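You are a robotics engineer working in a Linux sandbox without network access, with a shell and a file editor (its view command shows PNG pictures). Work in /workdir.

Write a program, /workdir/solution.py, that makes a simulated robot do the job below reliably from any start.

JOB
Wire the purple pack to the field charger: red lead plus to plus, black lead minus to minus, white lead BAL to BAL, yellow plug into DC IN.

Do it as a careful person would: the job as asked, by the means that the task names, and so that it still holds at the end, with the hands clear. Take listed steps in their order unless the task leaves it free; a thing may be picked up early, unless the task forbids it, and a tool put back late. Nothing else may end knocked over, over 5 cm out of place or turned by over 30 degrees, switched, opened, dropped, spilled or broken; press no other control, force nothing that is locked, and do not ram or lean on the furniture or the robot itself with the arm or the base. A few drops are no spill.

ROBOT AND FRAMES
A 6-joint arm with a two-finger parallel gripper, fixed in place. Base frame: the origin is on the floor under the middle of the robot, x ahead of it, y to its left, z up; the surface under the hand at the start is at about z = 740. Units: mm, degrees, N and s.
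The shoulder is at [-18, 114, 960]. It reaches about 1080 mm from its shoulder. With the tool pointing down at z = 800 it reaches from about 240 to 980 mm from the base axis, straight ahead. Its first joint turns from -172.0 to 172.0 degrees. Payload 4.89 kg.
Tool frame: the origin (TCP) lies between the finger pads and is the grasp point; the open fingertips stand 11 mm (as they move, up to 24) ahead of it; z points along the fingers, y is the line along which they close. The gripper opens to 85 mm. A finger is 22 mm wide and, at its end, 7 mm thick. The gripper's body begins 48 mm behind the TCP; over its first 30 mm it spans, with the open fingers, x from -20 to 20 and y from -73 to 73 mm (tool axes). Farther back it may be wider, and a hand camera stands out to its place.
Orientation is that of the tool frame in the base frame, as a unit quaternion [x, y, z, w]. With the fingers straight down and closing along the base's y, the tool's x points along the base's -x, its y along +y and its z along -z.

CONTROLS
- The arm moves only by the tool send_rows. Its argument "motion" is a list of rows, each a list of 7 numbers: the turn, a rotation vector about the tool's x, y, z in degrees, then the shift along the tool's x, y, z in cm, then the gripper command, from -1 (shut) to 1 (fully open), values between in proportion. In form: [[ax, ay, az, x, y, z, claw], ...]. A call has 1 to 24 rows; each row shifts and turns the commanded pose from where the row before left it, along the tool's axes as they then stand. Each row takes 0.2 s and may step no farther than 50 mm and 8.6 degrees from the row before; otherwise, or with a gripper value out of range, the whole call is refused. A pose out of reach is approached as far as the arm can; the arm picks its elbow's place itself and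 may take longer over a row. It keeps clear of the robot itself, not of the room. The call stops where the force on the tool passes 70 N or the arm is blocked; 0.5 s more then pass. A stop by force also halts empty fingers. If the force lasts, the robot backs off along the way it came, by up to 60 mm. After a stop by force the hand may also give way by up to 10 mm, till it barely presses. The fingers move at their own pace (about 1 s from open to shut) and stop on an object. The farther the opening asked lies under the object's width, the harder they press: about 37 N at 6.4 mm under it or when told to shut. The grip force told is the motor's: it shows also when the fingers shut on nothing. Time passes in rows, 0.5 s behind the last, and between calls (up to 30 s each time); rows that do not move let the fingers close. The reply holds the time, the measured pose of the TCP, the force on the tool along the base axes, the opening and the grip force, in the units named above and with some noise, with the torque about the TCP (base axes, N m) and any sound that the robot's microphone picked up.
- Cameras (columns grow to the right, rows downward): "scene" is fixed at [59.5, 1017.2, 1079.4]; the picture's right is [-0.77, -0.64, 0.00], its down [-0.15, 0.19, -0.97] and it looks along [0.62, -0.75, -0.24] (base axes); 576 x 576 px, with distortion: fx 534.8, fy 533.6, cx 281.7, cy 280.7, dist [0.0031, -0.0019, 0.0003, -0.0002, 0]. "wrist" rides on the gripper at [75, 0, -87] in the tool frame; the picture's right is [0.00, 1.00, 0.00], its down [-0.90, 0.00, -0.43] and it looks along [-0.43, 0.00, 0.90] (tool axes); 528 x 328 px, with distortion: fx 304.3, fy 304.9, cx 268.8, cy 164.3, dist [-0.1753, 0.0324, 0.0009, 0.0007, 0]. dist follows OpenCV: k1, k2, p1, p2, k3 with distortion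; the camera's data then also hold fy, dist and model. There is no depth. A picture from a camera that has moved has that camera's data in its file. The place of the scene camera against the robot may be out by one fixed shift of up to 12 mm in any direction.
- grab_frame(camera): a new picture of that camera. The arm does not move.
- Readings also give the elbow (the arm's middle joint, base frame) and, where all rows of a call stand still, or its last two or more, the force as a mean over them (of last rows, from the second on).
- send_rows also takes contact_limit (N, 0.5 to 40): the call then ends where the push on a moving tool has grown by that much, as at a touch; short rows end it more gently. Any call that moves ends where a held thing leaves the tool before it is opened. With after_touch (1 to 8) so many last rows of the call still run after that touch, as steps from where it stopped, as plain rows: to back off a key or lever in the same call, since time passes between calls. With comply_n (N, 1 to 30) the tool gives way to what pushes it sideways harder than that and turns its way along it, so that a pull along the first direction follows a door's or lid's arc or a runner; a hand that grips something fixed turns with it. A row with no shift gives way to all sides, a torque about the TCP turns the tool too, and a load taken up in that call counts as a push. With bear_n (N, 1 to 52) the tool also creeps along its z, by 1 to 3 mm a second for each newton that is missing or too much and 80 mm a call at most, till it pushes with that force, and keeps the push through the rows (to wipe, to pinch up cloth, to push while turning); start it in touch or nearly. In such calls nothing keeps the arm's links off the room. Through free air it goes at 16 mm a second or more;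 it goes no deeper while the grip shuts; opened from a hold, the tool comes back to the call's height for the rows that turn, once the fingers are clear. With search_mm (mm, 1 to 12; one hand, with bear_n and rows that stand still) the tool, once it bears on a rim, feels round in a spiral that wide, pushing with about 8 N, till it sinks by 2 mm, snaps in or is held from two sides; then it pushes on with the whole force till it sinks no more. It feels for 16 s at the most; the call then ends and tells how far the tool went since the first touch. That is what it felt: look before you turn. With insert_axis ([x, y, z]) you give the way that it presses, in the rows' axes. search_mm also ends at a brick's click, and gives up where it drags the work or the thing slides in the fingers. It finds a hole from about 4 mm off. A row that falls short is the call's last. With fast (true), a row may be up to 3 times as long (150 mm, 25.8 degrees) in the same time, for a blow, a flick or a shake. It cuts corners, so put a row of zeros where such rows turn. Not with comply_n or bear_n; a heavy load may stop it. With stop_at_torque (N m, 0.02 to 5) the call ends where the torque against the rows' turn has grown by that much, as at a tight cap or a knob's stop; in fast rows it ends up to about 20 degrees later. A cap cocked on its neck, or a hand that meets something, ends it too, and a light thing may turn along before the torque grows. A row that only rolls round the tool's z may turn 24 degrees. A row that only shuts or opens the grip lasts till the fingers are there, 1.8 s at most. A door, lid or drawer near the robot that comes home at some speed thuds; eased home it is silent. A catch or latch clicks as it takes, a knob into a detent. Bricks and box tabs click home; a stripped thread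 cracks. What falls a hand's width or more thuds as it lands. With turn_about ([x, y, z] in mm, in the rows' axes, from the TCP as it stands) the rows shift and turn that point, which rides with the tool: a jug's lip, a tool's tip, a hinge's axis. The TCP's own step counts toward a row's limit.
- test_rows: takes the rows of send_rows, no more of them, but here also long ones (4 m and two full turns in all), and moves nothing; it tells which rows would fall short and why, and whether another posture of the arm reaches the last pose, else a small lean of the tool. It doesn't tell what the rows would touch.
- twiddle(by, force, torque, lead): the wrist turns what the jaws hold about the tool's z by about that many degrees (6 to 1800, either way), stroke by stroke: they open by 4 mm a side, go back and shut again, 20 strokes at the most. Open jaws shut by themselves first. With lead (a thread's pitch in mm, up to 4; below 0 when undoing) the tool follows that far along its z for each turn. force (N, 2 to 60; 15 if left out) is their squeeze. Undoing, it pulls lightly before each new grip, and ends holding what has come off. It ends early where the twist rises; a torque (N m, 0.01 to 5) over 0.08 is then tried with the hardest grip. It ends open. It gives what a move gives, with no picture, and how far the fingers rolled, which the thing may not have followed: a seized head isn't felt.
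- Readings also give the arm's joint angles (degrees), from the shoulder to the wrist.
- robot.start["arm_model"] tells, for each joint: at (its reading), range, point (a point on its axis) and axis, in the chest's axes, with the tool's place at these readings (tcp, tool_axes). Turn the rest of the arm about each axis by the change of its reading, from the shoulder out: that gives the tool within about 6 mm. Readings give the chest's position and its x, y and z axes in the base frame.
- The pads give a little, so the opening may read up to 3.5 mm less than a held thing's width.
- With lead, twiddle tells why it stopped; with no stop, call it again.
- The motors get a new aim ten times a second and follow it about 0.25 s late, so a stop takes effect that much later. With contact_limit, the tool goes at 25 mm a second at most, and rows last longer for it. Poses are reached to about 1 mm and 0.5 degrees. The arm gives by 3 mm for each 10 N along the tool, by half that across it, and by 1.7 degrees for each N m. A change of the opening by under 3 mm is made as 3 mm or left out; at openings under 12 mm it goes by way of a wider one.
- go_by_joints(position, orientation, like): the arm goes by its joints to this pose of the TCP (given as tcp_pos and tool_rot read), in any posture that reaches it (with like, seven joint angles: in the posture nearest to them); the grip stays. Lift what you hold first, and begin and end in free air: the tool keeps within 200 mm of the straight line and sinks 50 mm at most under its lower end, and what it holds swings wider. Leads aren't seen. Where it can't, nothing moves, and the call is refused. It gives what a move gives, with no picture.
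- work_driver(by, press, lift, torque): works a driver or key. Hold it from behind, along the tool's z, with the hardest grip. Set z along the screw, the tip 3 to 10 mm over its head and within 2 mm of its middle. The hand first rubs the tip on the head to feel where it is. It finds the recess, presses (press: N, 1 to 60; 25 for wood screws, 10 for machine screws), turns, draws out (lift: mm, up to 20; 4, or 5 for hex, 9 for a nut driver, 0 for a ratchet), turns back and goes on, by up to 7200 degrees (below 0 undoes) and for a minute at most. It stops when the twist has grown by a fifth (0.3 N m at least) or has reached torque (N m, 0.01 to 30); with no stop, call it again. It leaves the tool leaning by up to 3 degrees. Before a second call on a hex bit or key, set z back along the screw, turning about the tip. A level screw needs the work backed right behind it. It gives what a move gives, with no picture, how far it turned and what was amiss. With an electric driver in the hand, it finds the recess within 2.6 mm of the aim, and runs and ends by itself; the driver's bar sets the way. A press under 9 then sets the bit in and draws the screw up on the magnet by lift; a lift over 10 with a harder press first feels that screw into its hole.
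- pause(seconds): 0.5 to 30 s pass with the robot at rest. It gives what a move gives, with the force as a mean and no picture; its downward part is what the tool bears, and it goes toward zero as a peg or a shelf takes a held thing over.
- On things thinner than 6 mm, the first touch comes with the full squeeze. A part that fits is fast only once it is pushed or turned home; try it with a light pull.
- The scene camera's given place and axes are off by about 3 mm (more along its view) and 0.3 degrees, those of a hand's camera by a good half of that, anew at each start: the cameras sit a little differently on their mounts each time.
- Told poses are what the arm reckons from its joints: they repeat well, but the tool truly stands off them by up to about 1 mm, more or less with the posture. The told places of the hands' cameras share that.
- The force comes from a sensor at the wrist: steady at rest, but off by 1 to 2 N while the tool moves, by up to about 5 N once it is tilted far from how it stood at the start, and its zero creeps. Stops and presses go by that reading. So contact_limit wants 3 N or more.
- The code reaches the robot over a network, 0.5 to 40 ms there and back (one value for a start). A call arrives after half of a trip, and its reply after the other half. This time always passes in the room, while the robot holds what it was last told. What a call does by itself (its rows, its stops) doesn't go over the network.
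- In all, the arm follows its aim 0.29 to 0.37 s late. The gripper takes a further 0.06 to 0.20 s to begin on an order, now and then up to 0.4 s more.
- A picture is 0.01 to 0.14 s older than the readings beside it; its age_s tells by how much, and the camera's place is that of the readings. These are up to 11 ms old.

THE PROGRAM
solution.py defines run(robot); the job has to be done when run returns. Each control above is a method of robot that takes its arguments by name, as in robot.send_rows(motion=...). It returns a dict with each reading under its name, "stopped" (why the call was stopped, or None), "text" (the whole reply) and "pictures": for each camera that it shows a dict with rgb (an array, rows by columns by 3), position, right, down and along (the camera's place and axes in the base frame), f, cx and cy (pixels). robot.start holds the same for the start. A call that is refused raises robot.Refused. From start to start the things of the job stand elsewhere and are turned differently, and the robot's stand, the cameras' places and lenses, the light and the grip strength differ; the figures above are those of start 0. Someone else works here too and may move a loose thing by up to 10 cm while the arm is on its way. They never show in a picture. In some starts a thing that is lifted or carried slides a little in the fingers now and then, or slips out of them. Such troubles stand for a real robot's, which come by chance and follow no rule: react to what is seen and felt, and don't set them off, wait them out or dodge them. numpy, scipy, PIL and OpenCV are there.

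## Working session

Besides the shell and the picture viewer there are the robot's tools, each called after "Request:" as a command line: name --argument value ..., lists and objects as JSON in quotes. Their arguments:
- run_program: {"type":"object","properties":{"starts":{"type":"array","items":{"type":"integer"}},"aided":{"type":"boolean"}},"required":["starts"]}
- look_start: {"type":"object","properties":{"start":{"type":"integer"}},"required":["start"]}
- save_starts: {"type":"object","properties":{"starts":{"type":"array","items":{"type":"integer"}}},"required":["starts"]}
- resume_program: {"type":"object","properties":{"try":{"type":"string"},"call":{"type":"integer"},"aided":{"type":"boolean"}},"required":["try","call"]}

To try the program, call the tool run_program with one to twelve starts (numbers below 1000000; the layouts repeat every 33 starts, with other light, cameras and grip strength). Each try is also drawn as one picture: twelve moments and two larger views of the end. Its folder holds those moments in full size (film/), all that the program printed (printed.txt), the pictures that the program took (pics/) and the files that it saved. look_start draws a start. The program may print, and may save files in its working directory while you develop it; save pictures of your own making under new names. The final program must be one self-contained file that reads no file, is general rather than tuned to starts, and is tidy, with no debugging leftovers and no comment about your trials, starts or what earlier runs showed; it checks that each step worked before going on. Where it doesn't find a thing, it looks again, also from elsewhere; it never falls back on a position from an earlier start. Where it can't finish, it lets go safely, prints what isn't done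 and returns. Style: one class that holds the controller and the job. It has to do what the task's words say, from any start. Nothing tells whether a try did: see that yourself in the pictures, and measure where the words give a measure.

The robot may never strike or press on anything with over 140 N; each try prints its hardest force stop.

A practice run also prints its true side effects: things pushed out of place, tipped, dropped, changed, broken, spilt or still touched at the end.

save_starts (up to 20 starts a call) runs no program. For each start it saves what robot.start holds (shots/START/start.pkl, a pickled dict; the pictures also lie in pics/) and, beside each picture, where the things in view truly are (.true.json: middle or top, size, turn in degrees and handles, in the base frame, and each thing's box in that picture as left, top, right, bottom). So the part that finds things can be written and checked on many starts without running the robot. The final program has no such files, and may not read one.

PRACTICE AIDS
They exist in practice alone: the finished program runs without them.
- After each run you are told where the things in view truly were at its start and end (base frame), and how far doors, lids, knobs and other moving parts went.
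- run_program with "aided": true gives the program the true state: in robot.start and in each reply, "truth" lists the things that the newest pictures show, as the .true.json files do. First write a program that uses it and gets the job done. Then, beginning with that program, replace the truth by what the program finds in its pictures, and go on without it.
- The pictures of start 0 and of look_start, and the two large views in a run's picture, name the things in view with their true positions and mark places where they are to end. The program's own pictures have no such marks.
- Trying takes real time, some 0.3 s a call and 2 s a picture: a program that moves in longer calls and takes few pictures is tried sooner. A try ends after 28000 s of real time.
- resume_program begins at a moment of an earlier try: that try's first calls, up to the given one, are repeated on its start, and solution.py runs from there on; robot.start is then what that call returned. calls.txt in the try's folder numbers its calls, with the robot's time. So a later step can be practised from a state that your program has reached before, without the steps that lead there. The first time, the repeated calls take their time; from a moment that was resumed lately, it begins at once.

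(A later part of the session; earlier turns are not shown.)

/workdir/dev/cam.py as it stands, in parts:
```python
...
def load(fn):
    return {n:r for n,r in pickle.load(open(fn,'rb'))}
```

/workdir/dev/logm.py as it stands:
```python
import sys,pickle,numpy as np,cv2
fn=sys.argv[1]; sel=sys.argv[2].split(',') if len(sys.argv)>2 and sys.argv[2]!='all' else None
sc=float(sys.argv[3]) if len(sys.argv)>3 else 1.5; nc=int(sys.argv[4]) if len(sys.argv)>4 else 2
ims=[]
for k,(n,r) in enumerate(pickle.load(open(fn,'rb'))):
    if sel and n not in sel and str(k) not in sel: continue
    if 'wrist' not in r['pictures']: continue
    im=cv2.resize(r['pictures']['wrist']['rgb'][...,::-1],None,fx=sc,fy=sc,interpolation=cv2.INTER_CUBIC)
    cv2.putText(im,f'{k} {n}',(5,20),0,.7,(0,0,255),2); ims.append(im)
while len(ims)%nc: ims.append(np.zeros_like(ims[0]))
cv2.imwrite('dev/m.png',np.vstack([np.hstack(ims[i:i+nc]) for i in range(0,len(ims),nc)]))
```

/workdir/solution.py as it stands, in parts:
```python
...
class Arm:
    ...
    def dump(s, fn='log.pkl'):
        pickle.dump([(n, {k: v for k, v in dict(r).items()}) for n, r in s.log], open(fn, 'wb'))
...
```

```bash
cd /workdir; cat > dev/aided1.py <<'E'
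import numpy as np, cv2, pickle
from scipy.spatial.transform import Rotation as Rot
def tool(yaw=0.0, tilt=0.0):
    return Rot.from_euler('z', yaw, degrees=True) * Rot.from_euler('y', 180 - tilt, degrees=True)
def hv(yaw): return np.array([np.cos(np.radians(yaw)),np.sin(np.radians(yaw)),0])
def wrap(a): return (a+180)%360-180
class A:
    def __init__(s,r):
        s.r=r; s.last=r.start; s.cp=s.p; s.cR=s.R; s.claw=1.; s.log=[]; s.yaw=0; s.tilt=0
    @property
    def p(s): return np.array(s.last['tcp_pos'], float)
    @property
    def R(s): return Rot.from_quat(s.last['tool_rot'])
    def st(a,tag):
        l=a.last
        print(tag, l['time_s'], l['tcp_pos'], 'F', l['force'], 'w', l['gripper_width'], (l['stopped'] or '')[:110], [x for x in l['text'].split('\n') if x.split(':')[0] not in ('time_s','tcp_pos','tool_rot','force','moment','gripper_width','grasp_force','joint angles','elbow','chest position','chest axes','mean force') and not x.startswith(('joints allow','stopped in'))])
    def go(s,p,yaw=None,tilt=0,step=40,**kw):
        yaw=s.yaw if yaw is None else yaw; p=np.array(p,float)
        n=int(max(1,np.ceil(np.linalg.norm(p-s.cp)/step),np.ceil(np.hypot(yaw-s.yaw,tilt-s.tilt)/8)))
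        rows=[]; P,R=s.cp,s.cR
        for i in range(1,n+1):
            P2=s.cp+(p-s.cp)*i/n; R2=tool(s.yaw+(yaw-s.yaw)*i/n,s.tilt+(tilt-s.tilt)*i/n)
            rows.append([*map(float,np.degrees((R.inv()*R2).as_rotvec())),*map(float,R.inv().apply(P2-P)/10),s.claw]); P,R=P2,R2
        for i in range(0,n,24):
            s.last=s.r.send_rows(motion=rows[i:i+24],**kw)
            if s.last['stopped']: break
        if s.last['stopped']:
            s.cp=s.p; s.cR=s.R
            if not kw: s.st('STOP')
        else:
            s.cp,s.cR=P,R
            if np.linalg.norm(s.p-p)>1.6 and not kw: s.st(f'off {np.round(s.p-p,1)}')
        s.yaw,s.tilt=yaw,tilt
    def grip(s,w):
        s.claw=float(np.clip(w/42.5-1,-1,1)); s.last=s.r.send_rows(motion=[[0,0,0,0,0,0,s.claw]])
    def snap(s,name):
        r={**s.last,**s.r.grab_frame(camera='wrist')}; s.log.append((name,r)); return r
    def view(s,name,target,dist,yaw,tilt,down=0.0):
        R=tool(yaw,tilt); along=R.apply([-0.43,0,0.9])+down*R.apply([-0.9,0,-0.43]); along/=np.linalg.norm(along)
        s.go(np.array(target)-along*dist-R.apply([75,0,-87]),yaw,tilt); return s.snap(name)
def run(robot):
    a=A(robot)
    try: job(a)
    finally: pickle.dump(a.log,open('log.pkl','wb'))
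def job(a):
    a.go([*a.cp[:2],1100])
    pack=None
    for az in (20,45,-10):
        r=a.view('scan',hv(az)*720+[0,0,740],480,az,-5,-0.1)
        pk=[t for t in r['truth'] if 'pack' in t['name']]
        if pk: pack=pk[0]; break
    if not pack: print('no pack'); return
    hy=wrap(pack['yaw']+90); h=hv(hy); l=hv(hy+90); o=np.array([*pack['centre'][:2],772])-23.5*h
    print(pack)
    a.view('pack',o,190,hy,18,-0.1); a.view('chg',o+194.7*l,200,hy,18,-0.1)
    S={'red':[42,214.7],'black':[0,174.7],'white':[-42,134.7],'yellow':[254.7]}
    PIN={'red':14,'black':14,'white':7,'yellow':9}
    for col in S:
        todo=list(S[col])
        while todo:
            a.grip(85)
            r=a.view('over '+col,o-150*h+115*l-[0,0,30],400,hy,-15,-0.15)
            P=[t for t in r['truth'] if t['name']==col+' plug' and t['centre'][2]<765]
            print(col,[(t['centre'],t['yaw'],t['tilt']) for t in P])
            if not P: print('NOT SEEN'); break
            if len(todo)==2 and len(P)==2:
                P.sort(key=lambda t:np.dot(t['centre'],l))
                d=[np.linalg.norm(o+todo[i]*l-P[i]['centre']) for i in (0,1)]
                i=int(np.argmin([np.linalg.norm(o+todo[i]*l-P[1-i]['centre']) for i in (0,1)]))
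                t=P[i]; sy=todo.pop(i)
            else: t=P[0]; sy=todo.pop(0)
            yaw=wrap(t['yaw']+90); c=np.array(t['centre']); 
            a.claw=30/42.5-1
            a.go([*(c+15*hv(yaw))[:2],815],yaw); r=a.snap('near '+col)
            P=[t for t in r['truth'] if t['name']==col+' plug' and t['centre'][2]<765]
            if not P: print('MOVED'); todo.append(sy); continue
            t=min(P,key=lambda t:np.linalg.norm(t['centre']-c)); print('  near',t['centre'],t['yaw'],t['tilt'],t['size'],t['foot_top_z'])
            yaw=wrap(t['yaw']+90); c=np.array(t['centre'])
            g=c+hv(yaw)*(-(36+PIN[col])/2+22-2)
            a.claw=(28 if col=='white' else 25)/42.5-1
            a.go([*g[:2],790],yaw); a.snap('above '+col)
            a.go([*g[:2],765],yaw,step=4,contact_limit=5); a.st('  down')
            zg=a.p[2]; a.grip(0); a.st('  grip'); a.snap('held '+col)
            a.go([*g[:2],815],yaw,step=15)
            pre=o+sy*l-h*(16+PIN[col]+8); pre[2]=zg+26
            a.go([*(pre-10*h)[:2],815],hy,step=20); a.go(pre,hy,step=15); a.st('  pre'); r=a.snap('pre '+col)
            print('  ',[(t['centre'],t['yaw'],t['tilt']) for t in r['truth'] if t['name']==col+' plug'])
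            a.go(pre+h*(8+PIN[col]-3),hy,step=2,contact_limit=5); a.st(f'  touch {np.dot(a.p-pre,h)-8:.1f}')
            a.last=a.r.send_rows(motion=[[0,0,0,0,0,0,-1]]*3,bear_n=18,search_mm=6,insert_axis=[-1,0,0]); a.cp=a.p;a.cR=a.R
            a.st(f'  search {np.dot(a.p-pre,h)-8:.1f} {np.dot(a.p-pre,l):.1f} {a.p[2]-pre[2]:.1f}')
            a.grip(26); a.go(a.cp+[0,0,35]-5*h); r=a.snap('done '+col)
            print('  ',[(t['centre'],t['yaw'],t['tilt']) for t in r['truth'] if t['name']==col+' plug'])
    a.grip(85); a.view('end',o-60*h+115*l,300,hy,0,-0.15)
E
cp dev/aided1.py solution.py
```

```text
(no output)
```

Request:
run_program --starts '[0]' --aided true

```text
start 0: the program ran to its end; ended at 229 s after 143 calls; force stops 0; side effects: none; picture: runs/006_start0/film.png
truly, at the start (base frame, mm): white lead middle [553.0, 494.0, 742.0]; white plug middle [650.0, 544.0, 746.0], turned -91.0 degrees; white plug middle [648.0, 440.0, 746.0], turned -91.0 degrees; red lead middle [484.0, 381.0, 743.0]; red plug middle [565.0, 458.0, 747.0], turned -74.0 degrees; red plug middle [595.0, 359.0, 746.0], turned -74.0 degrees; black lead middle [522.0, 267.0, 742.0]; black plug middle [631.0, 289.0, 746.0], turned -106.0 degrees; black plug middle [603.0, 189.0, 746.0], turned -106.0 degrees; yellow supply lead middle [574.0, 689.0, 743.0]; yellow plug middle [626.0, 645.0, 746.0], turned -87.0 degrees
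truly, at the end (base frame, mm): white lead middle [601.0, 276.0, 752.0]; white plug middle [683.0, 284.0, 773.0], turned -92.0 degrees; white plug middle [630.0, 362.0, 746.0], turned -3.0 degrees; red lead middle [595.0, 454.0, 755.0]; red plug middle [681.0, 539.0, 772.0], turned -86.0 degrees; red plug middle [689.0, 367.0, 772.0], turned -90.0 degrees; black lead middle [627.0, 435.0, 763.0]; black plug middle [682.0, 499.0, 772.0], turned -88.0 degrees; black plug middle [689.0, 325.0, 772.0], turned -90.0 degrees; yellow supply lead middle [599.0, 642.0, 751.0]; yellow plug middle [685.0, 580.0, 773.0], turned -90.0 degrees; purple hard-case pack middle [722.0, 325.0, 767.0], turned -90.0 degrees
0.2 6.6 161.8 [687.0, 459.9, 797.1] F [-7.5, 4.6, -1.1] w 0.0  ['the tool went since the first touch: [0.0, 0.0, 6.5]']
off [ 2.2 -1.6  1.3] 164.6 [684.2, 458.3, 833.4] F [-0.7, 0.3, 0.1] w 25.9  []
   [([629.0, 571.0, 746.0], -68.0, 90), ([649.0, 435.0, 746.0], -86.0, 90)]
off [ 0.7 -1.4  0.6] 168.5 [585.1, 438.6, 1038.9] F [-0.5, 0.6, -0.4] w 84.8  []
white [([629.0, 571.0, 746.0], -68.0, 90), ([649.0, 435.0, 746.0], -86.0, 90)]
off [ 2.8 -1.4  0.8] 170.7 [645.7, 575.2, 815.8] F [-0.2, 0.4, 0.5] w 29.4  []
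  near [629.0, 571.0, 746.0] -68.0 90 [17.0, 12.0, 43.0] [740.0, 752.0]
off [ 3.2 -1.8  1. ] 171.6 [630.8, 568.6, 791.0] F [0.3, 0.8, 0.1] w 29.4  []
  down 173.7 [630.6, 569.0, 765.9] F [0.0, 0.7, 0.4] w 29.4  []
  grip 175.2 [630.6, 569.0, 766.0] F [-0.1, 1.2, 0.8] w 17.3  []
off [ 2.7 -1.7  0.8] 176.7 [630.3, 568.7, 815.8] F [-0.4, 0.6, -0.3] w 17.3  []
off [ 1.9 -1.7  1.1] 180.4 [659.4, 281.3, 816.1] F [-0.9, 1.1, 0.0] w 17.3  []
off [ 2.  -1.7  0.8] 181.5 [669.5, 281.3, 792.7] F [-0.8, 0.9, 0.3] w 17.3  []
  pre 181.5 [669.5, 281.3, 792.7] F [-0.8, 0.9, 0.3] w 17.3  []
   [([668.0, 281.0, 773.0], -90.0, 90), ([630.0, 371.0, 746.0], -7.0, 90)]
  touch 2.7 183.4 [678.2, 281.7, 792.2] F [-0.5, 0.5, -2.1] w 17.3 stopped in row 6: the force on the tool changed by as much as was asked; the commanded pose now lies on the ro []
  search 11.3 0.7 1.6 197.6 [686.8, 283.7, 793.5] F [-2.6, 1.3, 0.2] w 16.6 stopped in row 3: it sank and bears again, or is held from two sides; the commanded pose is now the measured o ['the tool went since the first touch: [6.8, 2.1, 1.5]']
   [([683.0, 284.0, 773.0], -92.0, 85), ([630.0, 362.0, 746.0], -3.0, 90)]
yellow [([626.0, 645.0, 746.0], -87.0, 90)]
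  near [626.0, 645.0, 746.0] -87.0 90 [14.0, 12.0, 45.0] [740.0, 752.0]
  down 209.5 [623.0, 644.8, 764.3] F [-0.1, 0.5, 0.7] w 25.3  []
  grip 211.4 [623.0, 644.8, 764.3] F [-0.4, 0.7, 0.9] w 13.4  []
  pre 215.6 [665.1, 579.7, 789.4] F [-1.0, 0.7, 0.6] w 13.4  []
   [([668.0, 579.0, 771.0], -90.0, 90)]
  touch 2.1 217.8 [675.6, 580.2, 790.1] F [-1.9, 1.0, -0.7] w 13.4 stopped in row 7: the force on the tool changed by as much as was asked; the commanded pose now lies on the ro []
  search 9.9 0.0 1.1 223.1 [683.4, 579.7, 791.4] F [-3.1, 1.5, 0.5] w 13.4 stopped in row 3: it sank and bears again, or is held from two sides; the commanded pose is now the measured o ['the tool went since the first touch: [8.1, -0.2, 1.2]', 'heard: snap']
   [([685.0, 580.0, 773.0], -90.0, 87)]
```

```bash
cd /workdir; d=$(ls -d runs/* | tail -1); echo $d; cut -c1-250 $d/printed.txt
```

```text
runs/006_start0
{'name': 'purple hard-case pack', 'centre': [722.0, 325.0, 767.0], 'size': [139.0, 47.0, 47.0], 'yaw': -90.0, 'tilt': 0, 'foot_top_z': [744.0, 791.0]}
red [([565.0, 458.0, 747.0], -74.0, 87), ([595.0, 359.0, 746.0], -74.0, 90)]
  near [595.0, 359.0, 746.0] -74.0 90 [14.0, 12.0, 50.0] [740.0, 752.0]
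  down 15.7 [590.6, 357.2, 764.7] F [-0.6, 0.1, 0.3] w 24.3  []
  grip 17.2 [590.6, 357.2, 764.6] F [-0.6, 0.3, 0.4] w 13.4  []
  pre 21.3 [660.8, 366.4, 790.9] F [-0.4, 1.0, 0.0] w 13.4  []
   [([565.0, 461.0, 747.0], -73.0, 87), ([665.0, 366.0, 772.0], -90.0, 90)]
  touch 9.5 24.3 [678.0, 366.7, 790.5] F [-0.8, 1.4, 0.1] w 13.4 stopped in row 10: the force on the tool changed by as much as was asked; the commanded pose now lies on the r []
  search 16.5 0.2 0.9 28.3 [685.0, 367.2, 791.6] F [-2.2, 0.8, 0.0] w 13.4 stopped in row 3: it sank and bears again, or is held from two sides; the commanded pose is now the measured o ['the tool went since the first touch: [6.1, 0.3, 0.9]', 'heard:
   [([558.0, 478.0, 747.0], -44.0, 87), ([689.0, 367.0, 772.0], -90.0, 89)]
red [([558.0, 478.0, 747.0], -44.0, 87)]
  near [558.0, 478.0, 747.0] -44.0 87 [14.0, 12.0, 50.0] [739.0, 754.0]
  down 40.3 [554.9, 474.5, 764.1] F [-0.5, 0.2, 0.0] w 25.3  []
  grip 41.6 [554.9, 474.6, 764.2] F [-0.4, 0.3, 0.1] w 13.4  []
  pre 46.1 [660.3, 540.2, 789.3] F [0.0, 0.6, 0.5] w 13.4  []
   [([665.0, 540.0, 772.0], -89.0, 88), ([689.0, 367.0, 772.0], -90.0, 89)]
  touch 2.5 48.1 [671.0, 539.8, 790.2] F [-0.7, 0.9, 0.2] w 13.4 stopped in row 8: the force on the tool changed by as much as was asked; the commanded pose now lies on the ro []
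  search 9.1 0.2 0.9 56.4 [677.6, 539.9, 791.0] F [-2.9, 0.5, 0.1] w 13.4 stopped in row 3: it sank and bears again, or is held from two sides; the commanded pose is now the measured o ['the tool went since the first touch: [4.8, 0.0, 0.6]']
   [([682.0, 540.0, 772.0], -90.0, 90), ([689.0, 367.0, 772.0], -90.0, 90)]
black [([631.0, 289.0, 746.0], -106.0, 90), ([603.0, 189.0, 746.0], -106.0, 90)]
  near [603.0, 189.0, 746.0] -106.0 90 [14.0, 12.0, 50.0] [740.0, 752.0]
  down 68.6 [597.3, 190.4, 764.9] F [0.1, 0.7, 0.6] w 25.0  []
  grip 70.1 [597.3, 190.5, 765.0] F [0.2, 0.9, 0.9] w 13.4  []
  pre 75.1 [660.2, 325.0, 790.5] F [-0.5, 0.8, 0.3] w 13.4  []
   [([631.0, 297.0, 746.0], -142.0, 90), ([666.0, 325.0, 772.0], -90.0, 90)]
  touch 8.7 77.9 [677.2, 325.0, 790.8] F [0.4, 0.3, 0.2] w 13.4 stopped in row 10: the force on the tool changed by as much as was asked; the commanded pose now lies on the r []
  search 15.3 -0.5 0.8 85.9 [683.8, 324.5, 791.7] F [-2.2, 0.5, -0.3] w 13.4 stopped in row 3: it sank and bears again, or is held from two sides; the commanded pose is now the measured o ['the tool went since the first touch: [5.8, -0.4, 0.8]', 'hea
   [([633.0, 300.0, 746.0], -149.0, 90), ([689.0, 324.0, 772.0], -90.0, 89)]
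black [([633.0, 300.0, 746.0], -149.0, 90)]
  near [633.0, 300.0, 746.0] -149.0 90 [14.0, 12.0, 50.0] [740.0, 752.0]
  down 98.0 [630.7, 303.9, 764.6] F [-0.5, 0.2, 0.8] w 25.3  []
  grip 99.2 [630.6, 303.9, 764.6] F [-0.6, 0.3, 0.8] w 13.4  []
  pre 104.6 [661.2, 499.8, 790.1] F [-0.6, 0.7, 0.1] w 13.4  []
   [([666.0, 499.0, 772.0], -90.0, 90), ([689.0, 325.0, 772.0], -91.0, 90)]
  touch 5.4 107.0 [673.9, 500.2, 790.3] F [2.5, 2.2, -0.5] w 13.4 stopped in row 9: the force on the tool changed by as much as was asked; the commanded pose now lies on the ro []
  search 10.7 2.5 0.3 124.5 [679.2, 502.2, 790.9] F [-9.4, -5.4, 1.1] w 13.4  ['the tool went since the first touch: [2.2, 1.8, 0.3]']
off [1.5 1.6 0.6] 126.9 [675.7, 503.8, 826.5] F [-0.6, 0.6, 0.0] w 25.9  []
   [([683.0, 500.0, 772.0], -89.0, 90), ([689.0, 325.0, 772.0], -91.0, 90)]
white [([650.0, 544.0, 746.0], -91.0, 90), ([648.0, 440.0, 746.0], -91.0, 90)]
off [1.5 1.6 0. ] 132.8 [666.5, 545.3, 815.0] F [-0.1, 0.9, 0.4] w 30.1  []
  near [650.0, 544.0, 746.0] -91.0 90 [17.0, 12.0, 43.0] [740.0, 752.0]
off [1.5 1.4 0.4] 134.4 [650.0, 545.4, 790.4] F [-0.3, 0.6, 0.2] w 26.9  []
  down 136.5 [650.2, 545.8, 764.5] F [-0.6, 0.4, 0.9] w 26.9  []
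  grip 137.8 [650.2, 545.8, 764.8] F [-0.5, 0.2, 1.6] w 17.3  []
off [ -1.3   1.  -18.2] 139.4 [647.2, 545.0, 796.8] F [-3.1, 0.6, -37.7] w 17.3  []
STOP 140.9 [658.9, 469.8, 815.6] F [0.2, 0.6, 0.1] w 0.0 stopped in row 5: the held thing left the tool; the commanded pose is now the measured one []
  pre 142.0 [667.6, 459.3, 790.4] F [-0.4, 1.1, 0.5] w 0.0  []
   [([629.0, 571.0, 746.0], -68.0, 90), ([649.0, 435.0, 746.0], -86.0, 90)]
  touch 4.4 143.9 [679.9, 459.6, 790.7] F [-0.9, 0.9, 0.0] w 0.0  []
  search 11.5 0.2 6.6 161.8 [687.0, 459.9, 797.1] F [-7.5, 4.6, -1.1] w 0.0  ['the tool went since the first touch: [0.0, 0.0, 6.5]']
off [ 2.2 -1.6  1.3] 164.6 [684.2, 458.3, 833.4] F [-0.7, 0.3, 0.1] w 25.9  []
   [([629.0, 571.0, 746.0], -68.0, 90), ([649.0, 435.0, 746.0], -86.0, 90)]
off [ 0.7 -1.4  0.6] 168.5 [585.1, 438.6, 1038.9] F [-0.5, 0.6, -0.4] w 84.8  []
white [([629.0, 571.0, 746.0], -68.0, 90), ([649.0, 435.0, 746.0], -86.0, 90)]
off [ 2.8 -1.4  0.8] 170.7 [645.7, 575.2, 815.8] F [-0.2, 0.4, 0.5] w 29.4  []
  near [629.0, 571.0, 746.0] -68.0 90 [17.0, 12.0, 43.0] [740.0, 752.0]
off [ 3.2 -1.8  1. ] 171.6 [630.8, 568.6, 791.0] F [0.3, 0.8, 0.1] w 29.4  []
  down 173.7 [630.6, 569.0, 765.9] F [0.0, 0.7, 0.4] w 29.4  []
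  grip 175.2 [630.6, 569.0, 766.0] F [-0.1, 1.2, 0.8] w 17.3  []
off [ 2.7 -1.7  0.8] 176.7 [630.3, 568.7, 815.8] F [-0.4, 0.6, -0.3] w 17.3  []
off [ 1.9 -1.7  1.1] 180.4 [659.4, 281.3, 816.1] F [-0.9, 1.1, 0.0] w 17.3  []
off [ 2.  -1.7  0.8] 181.5 [669.5, 281.3, 792.7] F [-0.8, 0.9, 0.3] w 17.3  []
  pre 181.5 [669.5, 281.3, 792.7] F [-0.8, 0.9, 0.3] w 17.3  []
   [([668.0, 281.0, 773.0], -90.0, 90), ([630.0, 371.0, 746.0], -7.0, 90)]
  touch 2.7 183.4 [678.2, 281.7, 792.2] F [-0.5, 0.5, -2.1] w 17.3 stopped in row 6: the force on the tool changed by as much as was asked; the commanded pose now lies on the ro []
  search 11.3 0.7 1.6 197.6 [686.8, 283.7, 793.5] F [-2.6, 1.3, 0.2] w 16.6 stopped in row 3: it sank and bears again, or is held from two sides; the commanded pose is now the measured o ['the tool went since the first touch: [6.8, 2.1, 1.5]']
   [([683.0, 284.0, 773.0], -92.0, 85), ([630.0, 362.0, 746.0], -3.0, 90)]
yellow [([626.0, 645.0, 746.0], -87.0, 90)]
  near [626.0, 645.0, 746.0] -87.0 90 [14.0, 12.0, 45.0] [740.0, 752.0]
  down 209.5 [623.0, 644.8, 764.3] F [-0.1, 0.5, 0.7] w 25.3  []
  grip 211.4 [623.0, 644.8, 764.3] F [-0.4, 0.7, 0.9] w 13.4  []
  pre 215.6 [665.1, 579.7, 789.4] F [-1.0, 0.7, 0.6] w 13.4  []
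   [([668.0, 579.0, 771.0], -90.0, 90)]
  touch 2.1 217.8 [675.6, 580.2, 790.1] F [-1.9, 1.0, -0.7] w 13.4 stopped in row 7: the force on the tool changed by as much as was asked; the commanded pose now lies on the ro []
  search 9.9 0.0 1.1 223.1 [683.4, 579.7, 791.4] F [-3.1, 1.5, 0.5] w 13.4 stopped in row 3: it sank and bears again, or is held from two sides; the commanded pose is now the measured o ['the tool went since the first touch: [8.1, -0.2, 1.2]', 'heard
   [([685.0, 580.0, 773.0], -90.0, 87)]
```

```bash
cd /workdir; python3 - <<'E'
import pickle
print([(i,n) for i,(n,r) in enumerate(pickle.load(open('runs/006_start0/log.pkl','rb')))])
E
python3 dev/logm.py runs/006_start0/log.pkl 0,3,9,14,21,22,27,28,29,30,33,45 1 3; grep -n . runs/006_start0/calls.txt | awk '{print $1,$2}' | cut -d: -f2 | tr '\n' ';'
```

```text
[(0, 'scan'), (1, 'pack'), (2, 'chg'), (3, 'over red'), (4, 'near red'), (5, 'above red'), (6, 'held red'), (7, 'pre red'), (8, 'done red'), (9, 'over red'), (10, 'near red'), (11, 'above red'), (12, 'held red'), (13, 'pre red'), (14, 'done red'), (15, 'over black'), (16, 'near black'), (17, 'above black'), (18, 'held black'), (19, 'pre black'), (20, 'done black'), (21, 'over black'), (22, 'near black'), (23, 'above black'), (24, 'held black'), (25, 'pre black'), (26, 'done black'), (27, 'over white'), (28, 'near white'), (29, 'above white'), (30, 'held white'), (31, 'pre white'), (32, 'done white'), (33, 'over white'), (34, 'near white'), (35, 'above white'), (36, 'held white'), (37, 'pre white'), (38, 'done white'), (39, 'over yellow'), (40, 'near yellow'), (41, 'above yellow'), (42, 'held yellow'), (43, 'pre yellow'), (44, 'done yellow'), (45, 'end')]
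1 0.9;2 3.2;3 3.2;4 5.3;5 5.4;6 7.1;7 7.1;8 8.0;9 9.9;10 9.9;11 12.0;12 12.0;13 13.6;14 13.6;15 15.7;16 17.2;17 17.2;18 18.7;19 20.2;20 21.3;21 21.4;22 24.3;23 28.3;24 29.6;25 30.5;26 30.5;27 32.2;28 34.3;29 34.3;30 36.5;31 36.5;32 38.1;33 38.1;34 40.3;35 41.6;36 41.6;37 43.1;38 45.0;39 46.1;40 46.1;41 48.1;42 56.4;43 57.7;44 58.6;45 58.6;46 60.3;47 62.4;48 62.4;49 64.9;50 64.9;51 66.5;52 66.5;53 68.6;54 70.1;55 70.2;56 71.7;57 74.0;58 75.1;59 75.1;60 77.9;61 85.9;62 87.0;63 87.9;64 87.9;65 89.8;66 91.9;67 91.9;68 94.2;69 94.3;70 95.8;71 95.8;72 98.0;73 99.2;74 99.3;75 100.8;76 103.5;77 104.6;78 104.6;79 107.0;80 124.5;81 126.0;82 126.9;83 126.9;84 128.8;85 130.7;86 130.7;87 132.8;88 132.8;89 134.4;90 134.4;91 136.5;92 137.8;93 137.9;94 139.4;95 140.9;96 142.0;97 142.0;98 143.9;99 161.8;100 163.7;101 164.6;102 164.6;103 166.5;104 168.5;105 168.6;106 170.7;107 170.7;108 171.6;109 171.6;110 173.7;111 175.2;112 175.2;113 176.7;114 180.4;115 181.5;116 181.5;117 183.4;118 197.6;119 198.7;120 199.6;121 199.7;122 201.4;123 203.5;124 203.5;125 205.8;126 205.8;127 207.4;128 207.4;129 209.5;130 211.4;131 211.4;132 212.9;133 214.4;134 215.6;135 215.6;136 217.8;137 223.1;138 224.2;139 225.1;140 225.1;141 226.8;142 228.7;143 228.7;
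```

View /workdir/dev/m.png

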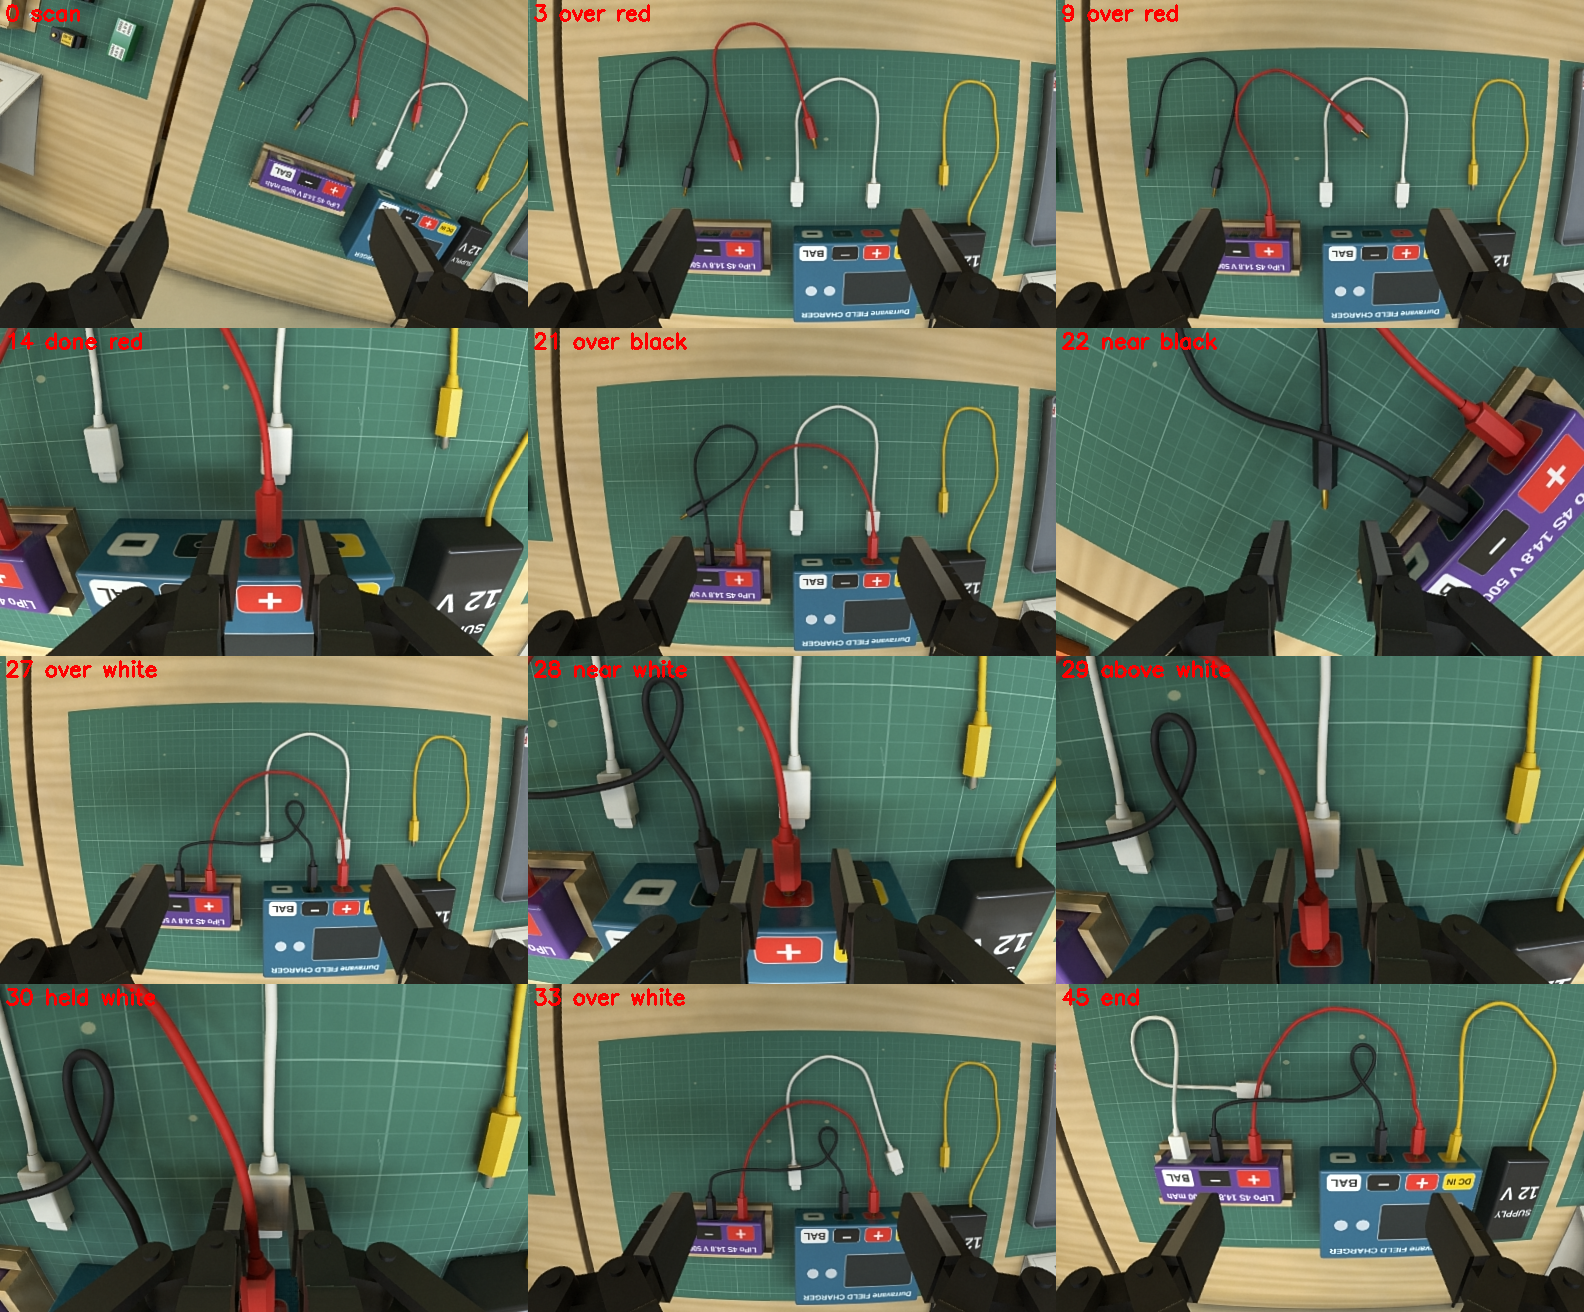

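```bash
cd /workdir; python3 - <<'E'
s=open('dev/aided1.py').read()
open('dev/abase.py','w').write(s[:s.index('def job(a):')])
E
cat dev/abase.py > solution.py; cat >> solution.py <<'E'
def job(a):
    a.claw=-1
    def tr(col): 
        r=a.snap('x'); print('   ',[(t['centre'],t['yaw'],t['tilt']) for t in r['truth'] if t['name']==col+' plug' and t['centre'][2]>765])
    a.last=a.r.pause(seconds=.5); a.st('start'); tr('red')
    for i in range(22):
        a.last=a.r.send_rows(motion=[[0,0,0,-0.12,0,0,-1],[0]*6+[-1],[0]*6+[-1]]); a.st(f'push M{a.last["moment"]}')
        if i%5==4: tr('red')
        if a.last['force'][0]<-34: break
    tr('red')
E
```

```text
(no output)
```

Request:
resume_program --try "runs/006_start0" --call 41 --aided true

```text
start 0: the program ran to its end; ended at 78 s after 29 calls; force stops 0; side effects: ch red lead charger is still touched; picture: runs/007_start0/film.png
truly, at the start (base frame, mm): white lead middle [553.0, 494.0, 742.0]; white plug middle [650.0, 544.0, 746.0], turned -91.0 degrees; white plug middle [648.0, 440.0, 746.0], turned -91.0 degrees; red lead middle [484.0, 381.0, 743.0]; red plug middle [565.0, 458.0, 747.0], turned -74.0 degrees; red plug middle [595.0, 359.0, 746.0], turned -74.0 degrees; black lead middle [522.0, 267.0, 742.0]; black plug middle [631.0, 289.0, 746.0], turned -106.0 degrees; black plug middle [603.0, 189.0, 746.0], turned -106.0 degrees; yellow supply lead middle [574.0, 689.0, 743.0]; yellow plug middle [626.0, 645.0, 746.0], turned -87.0 degrees
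truly, at the end (base frame, mm): white lead middle [553.0, 494.0, 742.0]; white plug middle [650.0, 544.0, 746.0], turned -91.0 degrees; white plug middle [648.0, 440.0, 746.0], turned -91.0 degrees; red lead middle [596.0, 453.0, 758.0]; red plug middle [688.0, 540.0, 772.0], turned -90.0 degrees; red plug middle [689.0, 367.0, 772.0], turned -90.0 degrees; black lead middle [522.0, 267.0, 742.0]; black plug middle [631.0, 289.0, 746.0], turned -106.0 degrees; black plug middle [603.0, 189.0, 746.0], turned -106.0 degrees; yellow supply lead middle [574.0, 689.0, 743.0]; yellow plug middle [626.0, 645.0, 746.0], turned -87.0 degrees; purple hard-case pack middle [722.0, 325.0, 767.0], turned -90.0 degrees; grey scrap tray middle [603.0, 845.0, 751.0], turned -90.0 degrees
start 49.2 [670.9, 539.9, 790.2] F [-1.2, 0.4, 2.1] w 13.4  []
    [([676.0, 540.0, 773.0], -90.0, 88), ([689.0, 367.0, 772.0], -90.0, 89)]
push M[-0.05, -0.1, 0.01] 50.5 [671.2, 539.9, 790.2] F [-4.4, 0.1, 3.0] w 13.4  []
push M[-0.04, -0.12, 0.02] 51.8 [671.2, 539.9, 790.2] F [-4.4, 0.2, 3.2] w 13.4  []
push M[-0.12, -0.1, 0.01] 53.1 [672.3, 540.2, 790.0] F [-5.9, 0.7, 3.8] w 13.4  []
push M[-0.09, -0.08, 0.01] 54.4 [673.1, 540.0, 790.2] F [-7.3, 0.3, 4.1] w 13.4  []
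push M[-0.07, -0.11, 0.04] 55.7 [675.9, 540.1, 790.0] F [-3.1, 1.4, 2.6] w 13.4  []
    [([681.0, 540.0, 773.0], -90.0, 88), ([689.0, 367.0, 772.0], -90.0, 89)]
push M[0.01, -0.12, 0.01] 57.0 [676.1, 540.2, 790.1] F [-4.8, 0.2, 3.5] w 13.4  []
push M[-0.03, -0.08, 0.01] 58.3 [676.6, 540.2, 790.3] F [-7.8, 0.1, 4.0] w 13.4  []
push M[-0.01, -0.07, -0.01] 59.6 [677.3, 540.3, 790.4] F [-9.2, -0.8, 3.5] w 13.4  []
push M[-0.04, 0.04, -0.01] 60.9 [677.6, 540.3, 790.5] F [-12.3, -1.1, 4.1] w 13.4  []
push M[-0.07, 0.0, -0.07] 62.2 [677.9, 540.4, 790.2] F [-14.8, -2.8, 4.3] w 13.4  []
    [([683.0, 540.0, 773.0], -90.0, 87), ([689.0, 367.0, 772.0], -90.0, 90)]
push M[-0.09, 0.04, -0.03] 63.5 [678.1, 540.3, 790.2] F [-16.2, -1.1, 4.7] w 13.4  []
push M[-0.06, 0.09, -0.02] 64.8 [678.5, 540.2, 790.3] F [-19.1, -1.5, 5.5] w 13.4  []
push M[-0.09, 0.08, -0.08] 66.2 [678.9, 540.3, 790.3] F [-21.9, -3.5, 6.1] w 13.4  []
push M[-0.08, 0.12, -0.05] 67.5 [679.1, 540.3, 790.4] F [-23.7, -2.1, 6.6] w 13.4  []
push M[-0.14, 0.15, -0.1] 68.8 [679.4, 540.4, 790.4] F [-26.8, -4.1, 7.1] w 13.4  []
    [([684.0, 540.0, 773.0], -90.0, 87), ([689.0, 367.0, 772.0], -90.0, 90)]
push M[-0.08, -0.01, -0.06] 70.1 [683.4, 540.2, 790.0] F [-20.4, -3.0, 4.8] w 13.4  ['heard: snap']
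push M[-0.1, -0.02, -0.09] 71.4 [683.4, 540.3, 790.0] F [-24.5, -4.6, 6.9] w 13.4  []
push M[-0.12, 0.08, -0.1] 72.7 [683.5, 540.3, 789.9] F [-27.5, -4.8, 7.4] w 13.4  []
push M[-0.15, 0.14, -0.09] 74.0 [683.7, 540.3, 789.8] F [-30.0, -4.2, 6.5] w 13.4  []
push M[-0.09, 0.12, -0.09] 75.3 [683.7, 540.3, 789.8] F [-30.2, -4.6, 6.0] w 13.4  []
    [([688.0, 540.0, 772.0], -90.0, 88), ([689.0, 367.0, 772.0], -90.0, 90)]
push M[-0.18, 0.23, -0.08] 76.6 [684.3, 540.4, 789.2] F [-33.1, -4.2, 5.9] w 13.4  []
push M[-0.16, 0.33, -0.09] 77.9 [684.8, 540.3, 789.0] F [-37.2, -5.1, 7.0] w 13.4  []
    [([688.0, 540.0, 772.0], -90.0, 90), ([689.0, 367.0, 772.0], -90.0, 90)]
```

```bash
cd /workdir; d=$(ls -d runs/* | tail -1); echo $d; cut -c1-250 $d/printed.txt | head -12
```

```text
runs/007_start0
start 49.2 [670.9, 539.9, 790.2] F [-1.2, 0.4, 2.1] w 13.4  []
    [([676.0, 540.0, 773.0], -90.0, 88), ([689.0, 367.0, 772.0], -90.0, 89)]
push M[-0.05, -0.1, 0.01] 50.5 [671.2, 539.9, 790.2] F [-4.4, 0.1, 3.0] w 13.4  []
push M[-0.04, -0.12, 0.02] 51.8 [671.2, 539.9, 790.2] F [-4.4, 0.2, 3.2] w 13.4  []
push M[-0.12, -0.1, 0.01] 53.1 [672.3, 540.2, 790.0] F [-5.9, 0.7, 3.8] w 13.4  []
push M[-0.09, -0.08, 0.01] 54.4 [673.1, 540.0, 790.2] F [-7.3, 0.3, 4.1] w 13.4  []
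push M[-0.07, -0.11, 0.04] 55.7 [675.9, 540.1, 790.0] F [-3.1, 1.4, 2.6] w 13.4  []
    [([681.0, 540.0, 773.0], -90.0, 88), ([689.0, 367.0, 772.0], -90.0, 89)]
push M[0.01, -0.12, 0.01] 57.0 [676.1, 540.2, 790.1] F [-4.8, 0.2, 3.5] w 13.4  []
push M[-0.03, -0.08, 0.01] 58.3 [676.6, 540.2, 790.3] F [-7.8, 0.1, 4.0] w 13.4  []
push M[-0.01, -0.07, -0.01] 59.6 [677.3, 540.3, 790.4] F [-9.2, -0.8, 3.5] w 13.4  []
push M[-0.04, 0.04, -0.01] 60.9 [677.6, 540.3, 790.5] F [-12.3, -1.1, 4.1] w 13.4  []
```

```bash
cd /workdir; cat dev/abase.py > solution.py; cat >> solution.py <<'E'
def job(a):
    a.claw=-1
    def tr(): 
        r=a.snap('x'); print('   ',[(t['centre'],t['yaw'],t['tilt']) for t in r['truth'] if 'plug' in t['name'] and t['centre'][2]>765 and abs(t['centre'][1]-a.p[1])<10])
    a.last=a.r.pause(seconds=.5); a.st('start'); tr()
    f0=np.array([-0.5,0.6,0.2])
    for i in range(26):
        f=a.R.inv().apply(np.array(a.last['force'])-f0)
        a.last=a.r.send_rows(motion=[[0,0,0,-0.12,float(f[1]*0.012),float(f[2]*0.025),-1],[0]*6+[-1],[0]*6+[-1]]); a.st(f'push')
        if i%6==5: tr()
        if a.last['force'][0]<-36 or 'snap' in a.last['text']: break
    tr()
E
```

```text
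(no output)
```

Request:
resume_program --try "runs/006_start0" --call 41 --aided true

```text
start 0: the program ran to its end; ended at 74 s after 25 calls; force stops 0; side effects: ch red lead charger is still touched; picture: runs/008_start0/film.png
truly, at the start (base frame, mm): white lead middle [553.0, 494.0, 742.0]; white plug middle [650.0, 544.0, 746.0], turned -91.0 degrees; white plug middle [648.0, 440.0, 746.0], turned -91.0 degrees; red lead middle [484.0, 381.0, 743.0]; red plug middle [565.0, 458.0, 747.0], turned -74.0 degrees; red plug middle [595.0, 359.0, 746.0], turned -74.0 degrees; black lead middle [522.0, 267.0, 742.0]; black plug middle [631.0, 289.0, 746.0], turned -106.0 degrees; black plug middle [603.0, 189.0, 746.0], turned -106.0 degrees; yellow supply lead middle [574.0, 689.0, 743.0]; yellow plug middle [626.0, 645.0, 746.0], turned -87.0 degrees
truly, at the end (base frame, mm): white lead middle [553.0, 494.0, 742.0]; white plug middle [650.0, 544.0, 746.0], turned -91.0 degrees; white plug middle [648.0, 440.0, 746.0], turned -91.0 degrees; red lead middle [596.0, 453.0, 758.0]; red plug middle [688.0, 540.0, 773.0], turned -90.0 degrees; red plug middle [689.0, 367.0, 772.0], turned -90.0 degrees; black lead middle [522.0, 267.0, 742.0]; black plug middle [631.0, 289.0, 746.0], turned -106.0 degrees; black plug middle [603.0, 189.0, 746.0], turned -106.0 degrees; yellow supply lead middle [574.0, 689.0, 743.0]; yellow plug middle [626.0, 645.0, 746.0], turned -87.0 degrees; purple hard-case pack middle [722.0, 325.0, 767.0], turned -90.0 degrees; grey scrap tray middle [603.0, 845.0, 751.0], turned -90.0 degrees
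start 49.2 [670.9, 539.9, 790.2] F [-1.2, 0.4, 2.1] w 13.4  []
    [([676.0, 540.0, 773.0], -90.0, 88)]
push 50.5 [671.5, 540.1, 790.2] F [-3.5, 1.0, 1.2] w 13.4  []
push 51.8 [671.9, 540.1, 790.2] F [-4.1, 0.8, 1.3] w 13.4  []
push 53.1 [672.7, 540.1, 790.6] F [-4.8, 0.3, 1.6] w 13.4  []
push 54.4 [674.8, 540.1, 790.4] F [-3.0, 1.4, 1.3] w 13.4  []
push 55.7 [675.2, 540.1, 790.5] F [-3.0, 1.3, 0.0] w 13.4  []
push 57.0 [676.2, 540.1, 790.5] F [-4.2, 1.3, -0.2] w 13.4  []
    [([681.0, 540.0, 773.0], -90.0, 88)]
push 58.3 [676.5, 540.1, 790.5] F [-8.4, 0.1, 1.6] w 13.4  []
push 59.6 [676.7, 540.2, 790.6] F [-11.0, -1.6, 0.4] w 13.4  []
push 60.9 [676.8, 540.0, 790.7] F [-12.2, 0.2, 0.7] w 13.4  []
push 62.2 [677.3, 540.1, 790.7] F [-15.1, 0.0, 0.9] w 13.4  []
push 63.5 [677.6, 540.0, 790.5] F [-18.4, -0.4, 1.6] w 13.4  []
push 64.8 [677.7, 540.0, 790.5] F [-19.6, -0.5, 1.4] w 13.4  []
    [([683.0, 540.0, 773.0], -90.0, 87)]
push 66.1 [678.3, 540.3, 790.7] F [-22.7, -0.9, 2.5] w 13.4  []
push 67.4 [678.3, 540.3, 790.7] F [-23.5, -0.6, 0.7] w 13.4  []
push 68.7 [678.5, 540.3, 790.8] F [-27.0, -1.2, 1.4] w 13.4  []
push 70.0 [678.6, 540.3, 790.8] F [-31.3, -1.9, 2.2] w 13.4  []
push 71.3 [678.7, 540.3, 790.8] F [-35.2, -2.1, 2.9] w 13.4  []
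push 72.6 [679.3, 540.3, 790.6] F [-35.6, 0.2, 1.1] w 13.4  []
    [([684.0, 540.0, 773.0], -90.0, 87)]
push 74.0 [684.1, 540.1, 789.8] F [-24.6, 1.6, -1.2] w 13.4  ['heard: snap']
    [([688.0, 540.0, 773.0], -90.0, 89)]
```

Request:
resume_program --try "runs/006_start0" --call 117 --aided true

```text
start 0: the program ran to its end; ended at 194 s after 11 calls; force stops 0; side effects: ch white lead charger is still touched; picture: runs/009_start0/film.png
truly, at the start (base frame, mm): white lead middle [553.0, 494.0, 742.0]; white plug middle [650.0, 544.0, 746.0], turned -91.0 degrees; white plug middle [648.0, 440.0, 746.0], turned -91.0 degrees; red lead middle [484.0, 381.0, 743.0]; red plug middle [565.0, 458.0, 747.0], turned -74.0 degrees; red plug middle [595.0, 359.0, 746.0], turned -74.0 degrees; black lead middle [522.0, 267.0, 742.0]; black plug middle [631.0, 289.0, 746.0], turned -106.0 degrees; black plug middle [603.0, 189.0, 746.0], turned -106.0 degrees; yellow supply lead middle [574.0, 689.0, 743.0]; yellow plug middle [626.0, 645.0, 746.0], turned -87.0 degrees
truly, at the end (base frame, mm): white lead middle [599.0, 275.0, 748.0]; white plug middle [685.0, 282.0, 771.0], turned -90.0 degrees; white plug middle [630.0, 359.0, 746.0], turned -6.0 degrees; red lead middle [595.0, 454.0, 755.0]; red plug middle [681.0, 539.0, 772.0], turned -86.0 degrees; red plug middle [689.0, 367.0, 772.0], turned -90.0 degrees; black lead middle [627.0, 434.0, 763.0]; black plug middle [682.0, 499.0, 772.0], turned -88.0 degrees; black plug middle [689.0, 325.0, 772.0], turned -90.0 degrees; yellow supply lead middle [574.0, 689.0, 743.0]; yellow plug middle [626.0, 645.0, 746.0], turned -87.0 degrees; purple hard-case pack middle [722.0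, 324.0, 768.0], turned -90.0 degrees; green receiver battery middle [608.0, 0.0, 755.0], turned -6.0 degrees; orange receiver middle [508.0, 0.0, 748.0], turned -170.0 degrees; black servo middle [628.0, -90.0, 762.0], turned -95.0 degrees; black servo middle [558.0, -90.0, 762.0], turned 84.0 degrees
start 184.5 [680.0, 281.4, 791.5] F [-4.7, 1.4, -0.9] w 17.3  []
    [([678.0, 281.0, 771.0], -90.0, 93)]
push 185.8 [680.4, 281.4, 791.5] F [-6.9, 0.9, 0.5] w 17.3  []
push 187.1 [680.8, 281.8, 791.3] F [-8.9, 0.2, 1.0] w 17.3  []
push 188.4 [681.0, 281.9, 791.3] F [-12.0, 1.1, 1.6] w 17.3  []
push 189.7 [681.6, 282.2, 791.6] F [-13.6, 2.1, -0.4] w 17.3  []
push 191.0 [682.3, 282.6, 791.5] F [-14.7, 1.2, 1.4] w 17.3  []
push 192.3 [682.7, 282.6, 791.6] F [-15.4, 0.5, -0.2] w 17.3  []
    [([681.0, 282.0, 771.0], -90.0, 93)]
push 193.6 [686.5, 282.5, 791.7] F [-8.7, 2.0, -1.4] w 17.3  ['heard: snap']
    [([685.0, 282.0, 771.0], -90.0, 93)]
```

```bash
cd /workdir; cat dev/abase.py > solution.py; cat >> solution.py <<'E'
def job(a):
    a.claw=-1
    def tr(): 
        r=a.snap('x'); o=[(t['centre'],t['yaw'],t['tilt']) for t in r['truth'] if 'plug' in t['name'] and t['centre'][2]>765 and abs(t['centre'][1]-a.p[1])<10]; print('   ',o); return o
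    a.last=a.r.pause(seconds=.5); a.st('start'); o=tr()
    if o[0][2]<89:
        a.last=a.r.send_rows(motion=[[0,-3,0,0,0,0,-1],[0]*6+[-1],[0]*6+[-1]],turn_about=[-30,0,18]); a.st('turn'); tr()
    f0=np.array([-0.5,0.6,0.2])
    for i in range(26):
        f=a.R.inv().apply(np.array(a.last['force'])-f0)
        a.last=a.r.send_rows(motion=[[0,0,0,-0.12,float(f[1]*0.012),float(f[2]*0.025),-1],[0]*6+[-1],[0]*6+[-1]]); a.st(f'push')
        if i%6==5: tr()
        if a.last['force'][0]<-36 or 'snap' in a.last['text']: break
    tr()
E
```

```text
(no output)
```

Request:
resume_program --try "runs/006_start0" --call 41 --aided true

```text
start 0: the program ran to its end; ended at 66 s after 19 calls; force stops 0; side effects: ch red lead charger is still touched; picture: runs/010_start0/film.png
truly, at the start (base frame, mm): white lead middle [553.0, 494.0, 742.0]; white plug middle [650.0, 544.0, 746.0], turned -91.0 degrees; white plug middle [648.0, 440.0, 746.0], turned -91.0 degrees; red lead middle [484.0, 381.0, 743.0]; red plug middle [565.0, 458.0, 747.0], turned -74.0 degrees; red plug middle [595.0, 359.0, 746.0], turned -74.0 degrees; black lead middle [522.0, 267.0, 742.0]; black plug middle [631.0, 289.0, 746.0], turned -106.0 degrees; black plug middle [603.0, 189.0, 746.0], turned -106.0 degrees; yellow supply lead middle [574.0, 689.0, 743.0]; yellow plug middle [626.0, 645.0, 746.0], turned -87.0 degrees
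truly, at the end (base frame, mm): white lead middle [553.0, 494.0, 742.0]; white plug middle [650.0, 544.0, 746.0], turned -91.0 degrees; white plug middle [648.0, 440.0, 746.0], turned -91.0 degrees; red lead middle [596.0, 453.0, 758.0]; red plug middle [687.0, 540.0, 772.0], turned -90.0 degrees; red plug middle [689.0, 367.0, 772.0], turned -90.0 degrees; black lead middle [522.0, 267.0, 742.0]; black plug middle [631.0, 289.0, 746.0], turned -106.0 degrees; black plug middle [603.0, 189.0, 746.0], turned -106.0 degrees; yellow supply lead middle [574.0, 689.0, 743.0]; yellow plug middle [626.0, 645.0, 746.0], turned -87.0 degrees; purple hard-case pack middle [722.0, 325.0, 767.0], turned -90.0 degrees; grey scrap tray middle [603.0, 845.0, 751.0], turned -90.0 degrees
start 49.2 [670.9, 539.9, 790.2] F [-1.2, 0.4, 2.1] w 13.4  []
    [([676.0, 540.0, 773.0], -90.0, 88)]
turn 50.5 [669.3, 539.9, 788.5] F [-0.8, 1.9, 1.7] w 13.4  []
    [([675.0, 540.0, 771.0], -90.0, 91)]
push 51.8 [670.3, 539.8, 788.8] F [-2.7, 1.5, 1.2] w 13.4  []
push 53.1 [671.3, 540.0, 789.0] F [-4.0, -0.1, 1.4] w 13.4  []
push 54.4 [671.4, 540.0, 789.0] F [-4.2, 0.9, 1.1] w 13.4  []
push 55.7 [672.4, 540.0, 789.0] F [-6.3, 1.5, 1.5] w 13.4  []
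push 57.0 [675.1, 539.9, 789.0] F [-3.1, 0.6, -0.7] w 13.4  []
push 58.3 [675.4, 539.8, 789.1] F [-4.1, 1.8, -0.8] w 13.4  []
    [([681.0, 540.0, 772.0], -90.0, 90)]
push 59.6 [676.0, 540.1, 789.0] F [-6.2, 0.1, 0.2] w 13.4  []
push 61.0 [676.4, 540.0, 789.0] F [-7.2, 1.3, 0.3] w 13.4  []
push 62.2 [676.8, 540.2, 789.1] F [-10.2, -0.2, 1.4] w 13.4  []
push 63.5 [677.8, 540.2, 789.2] F [-13.0, -0.1, 2.2] w 13.4  []
push 64.8 [678.0, 540.2, 789.3] F [-13.8, -0.2, 0.7] w 13.4  []
push 66.2 [681.6, 540.1, 789.2] F [-8.0, 2.3, -0.8] w 13.4  ['heard: snap']
    [([687.0, 540.0, 772.0], -90.0, 90)]
    [([687.0, 540.0, 772.0], -90.0, 90)]
```

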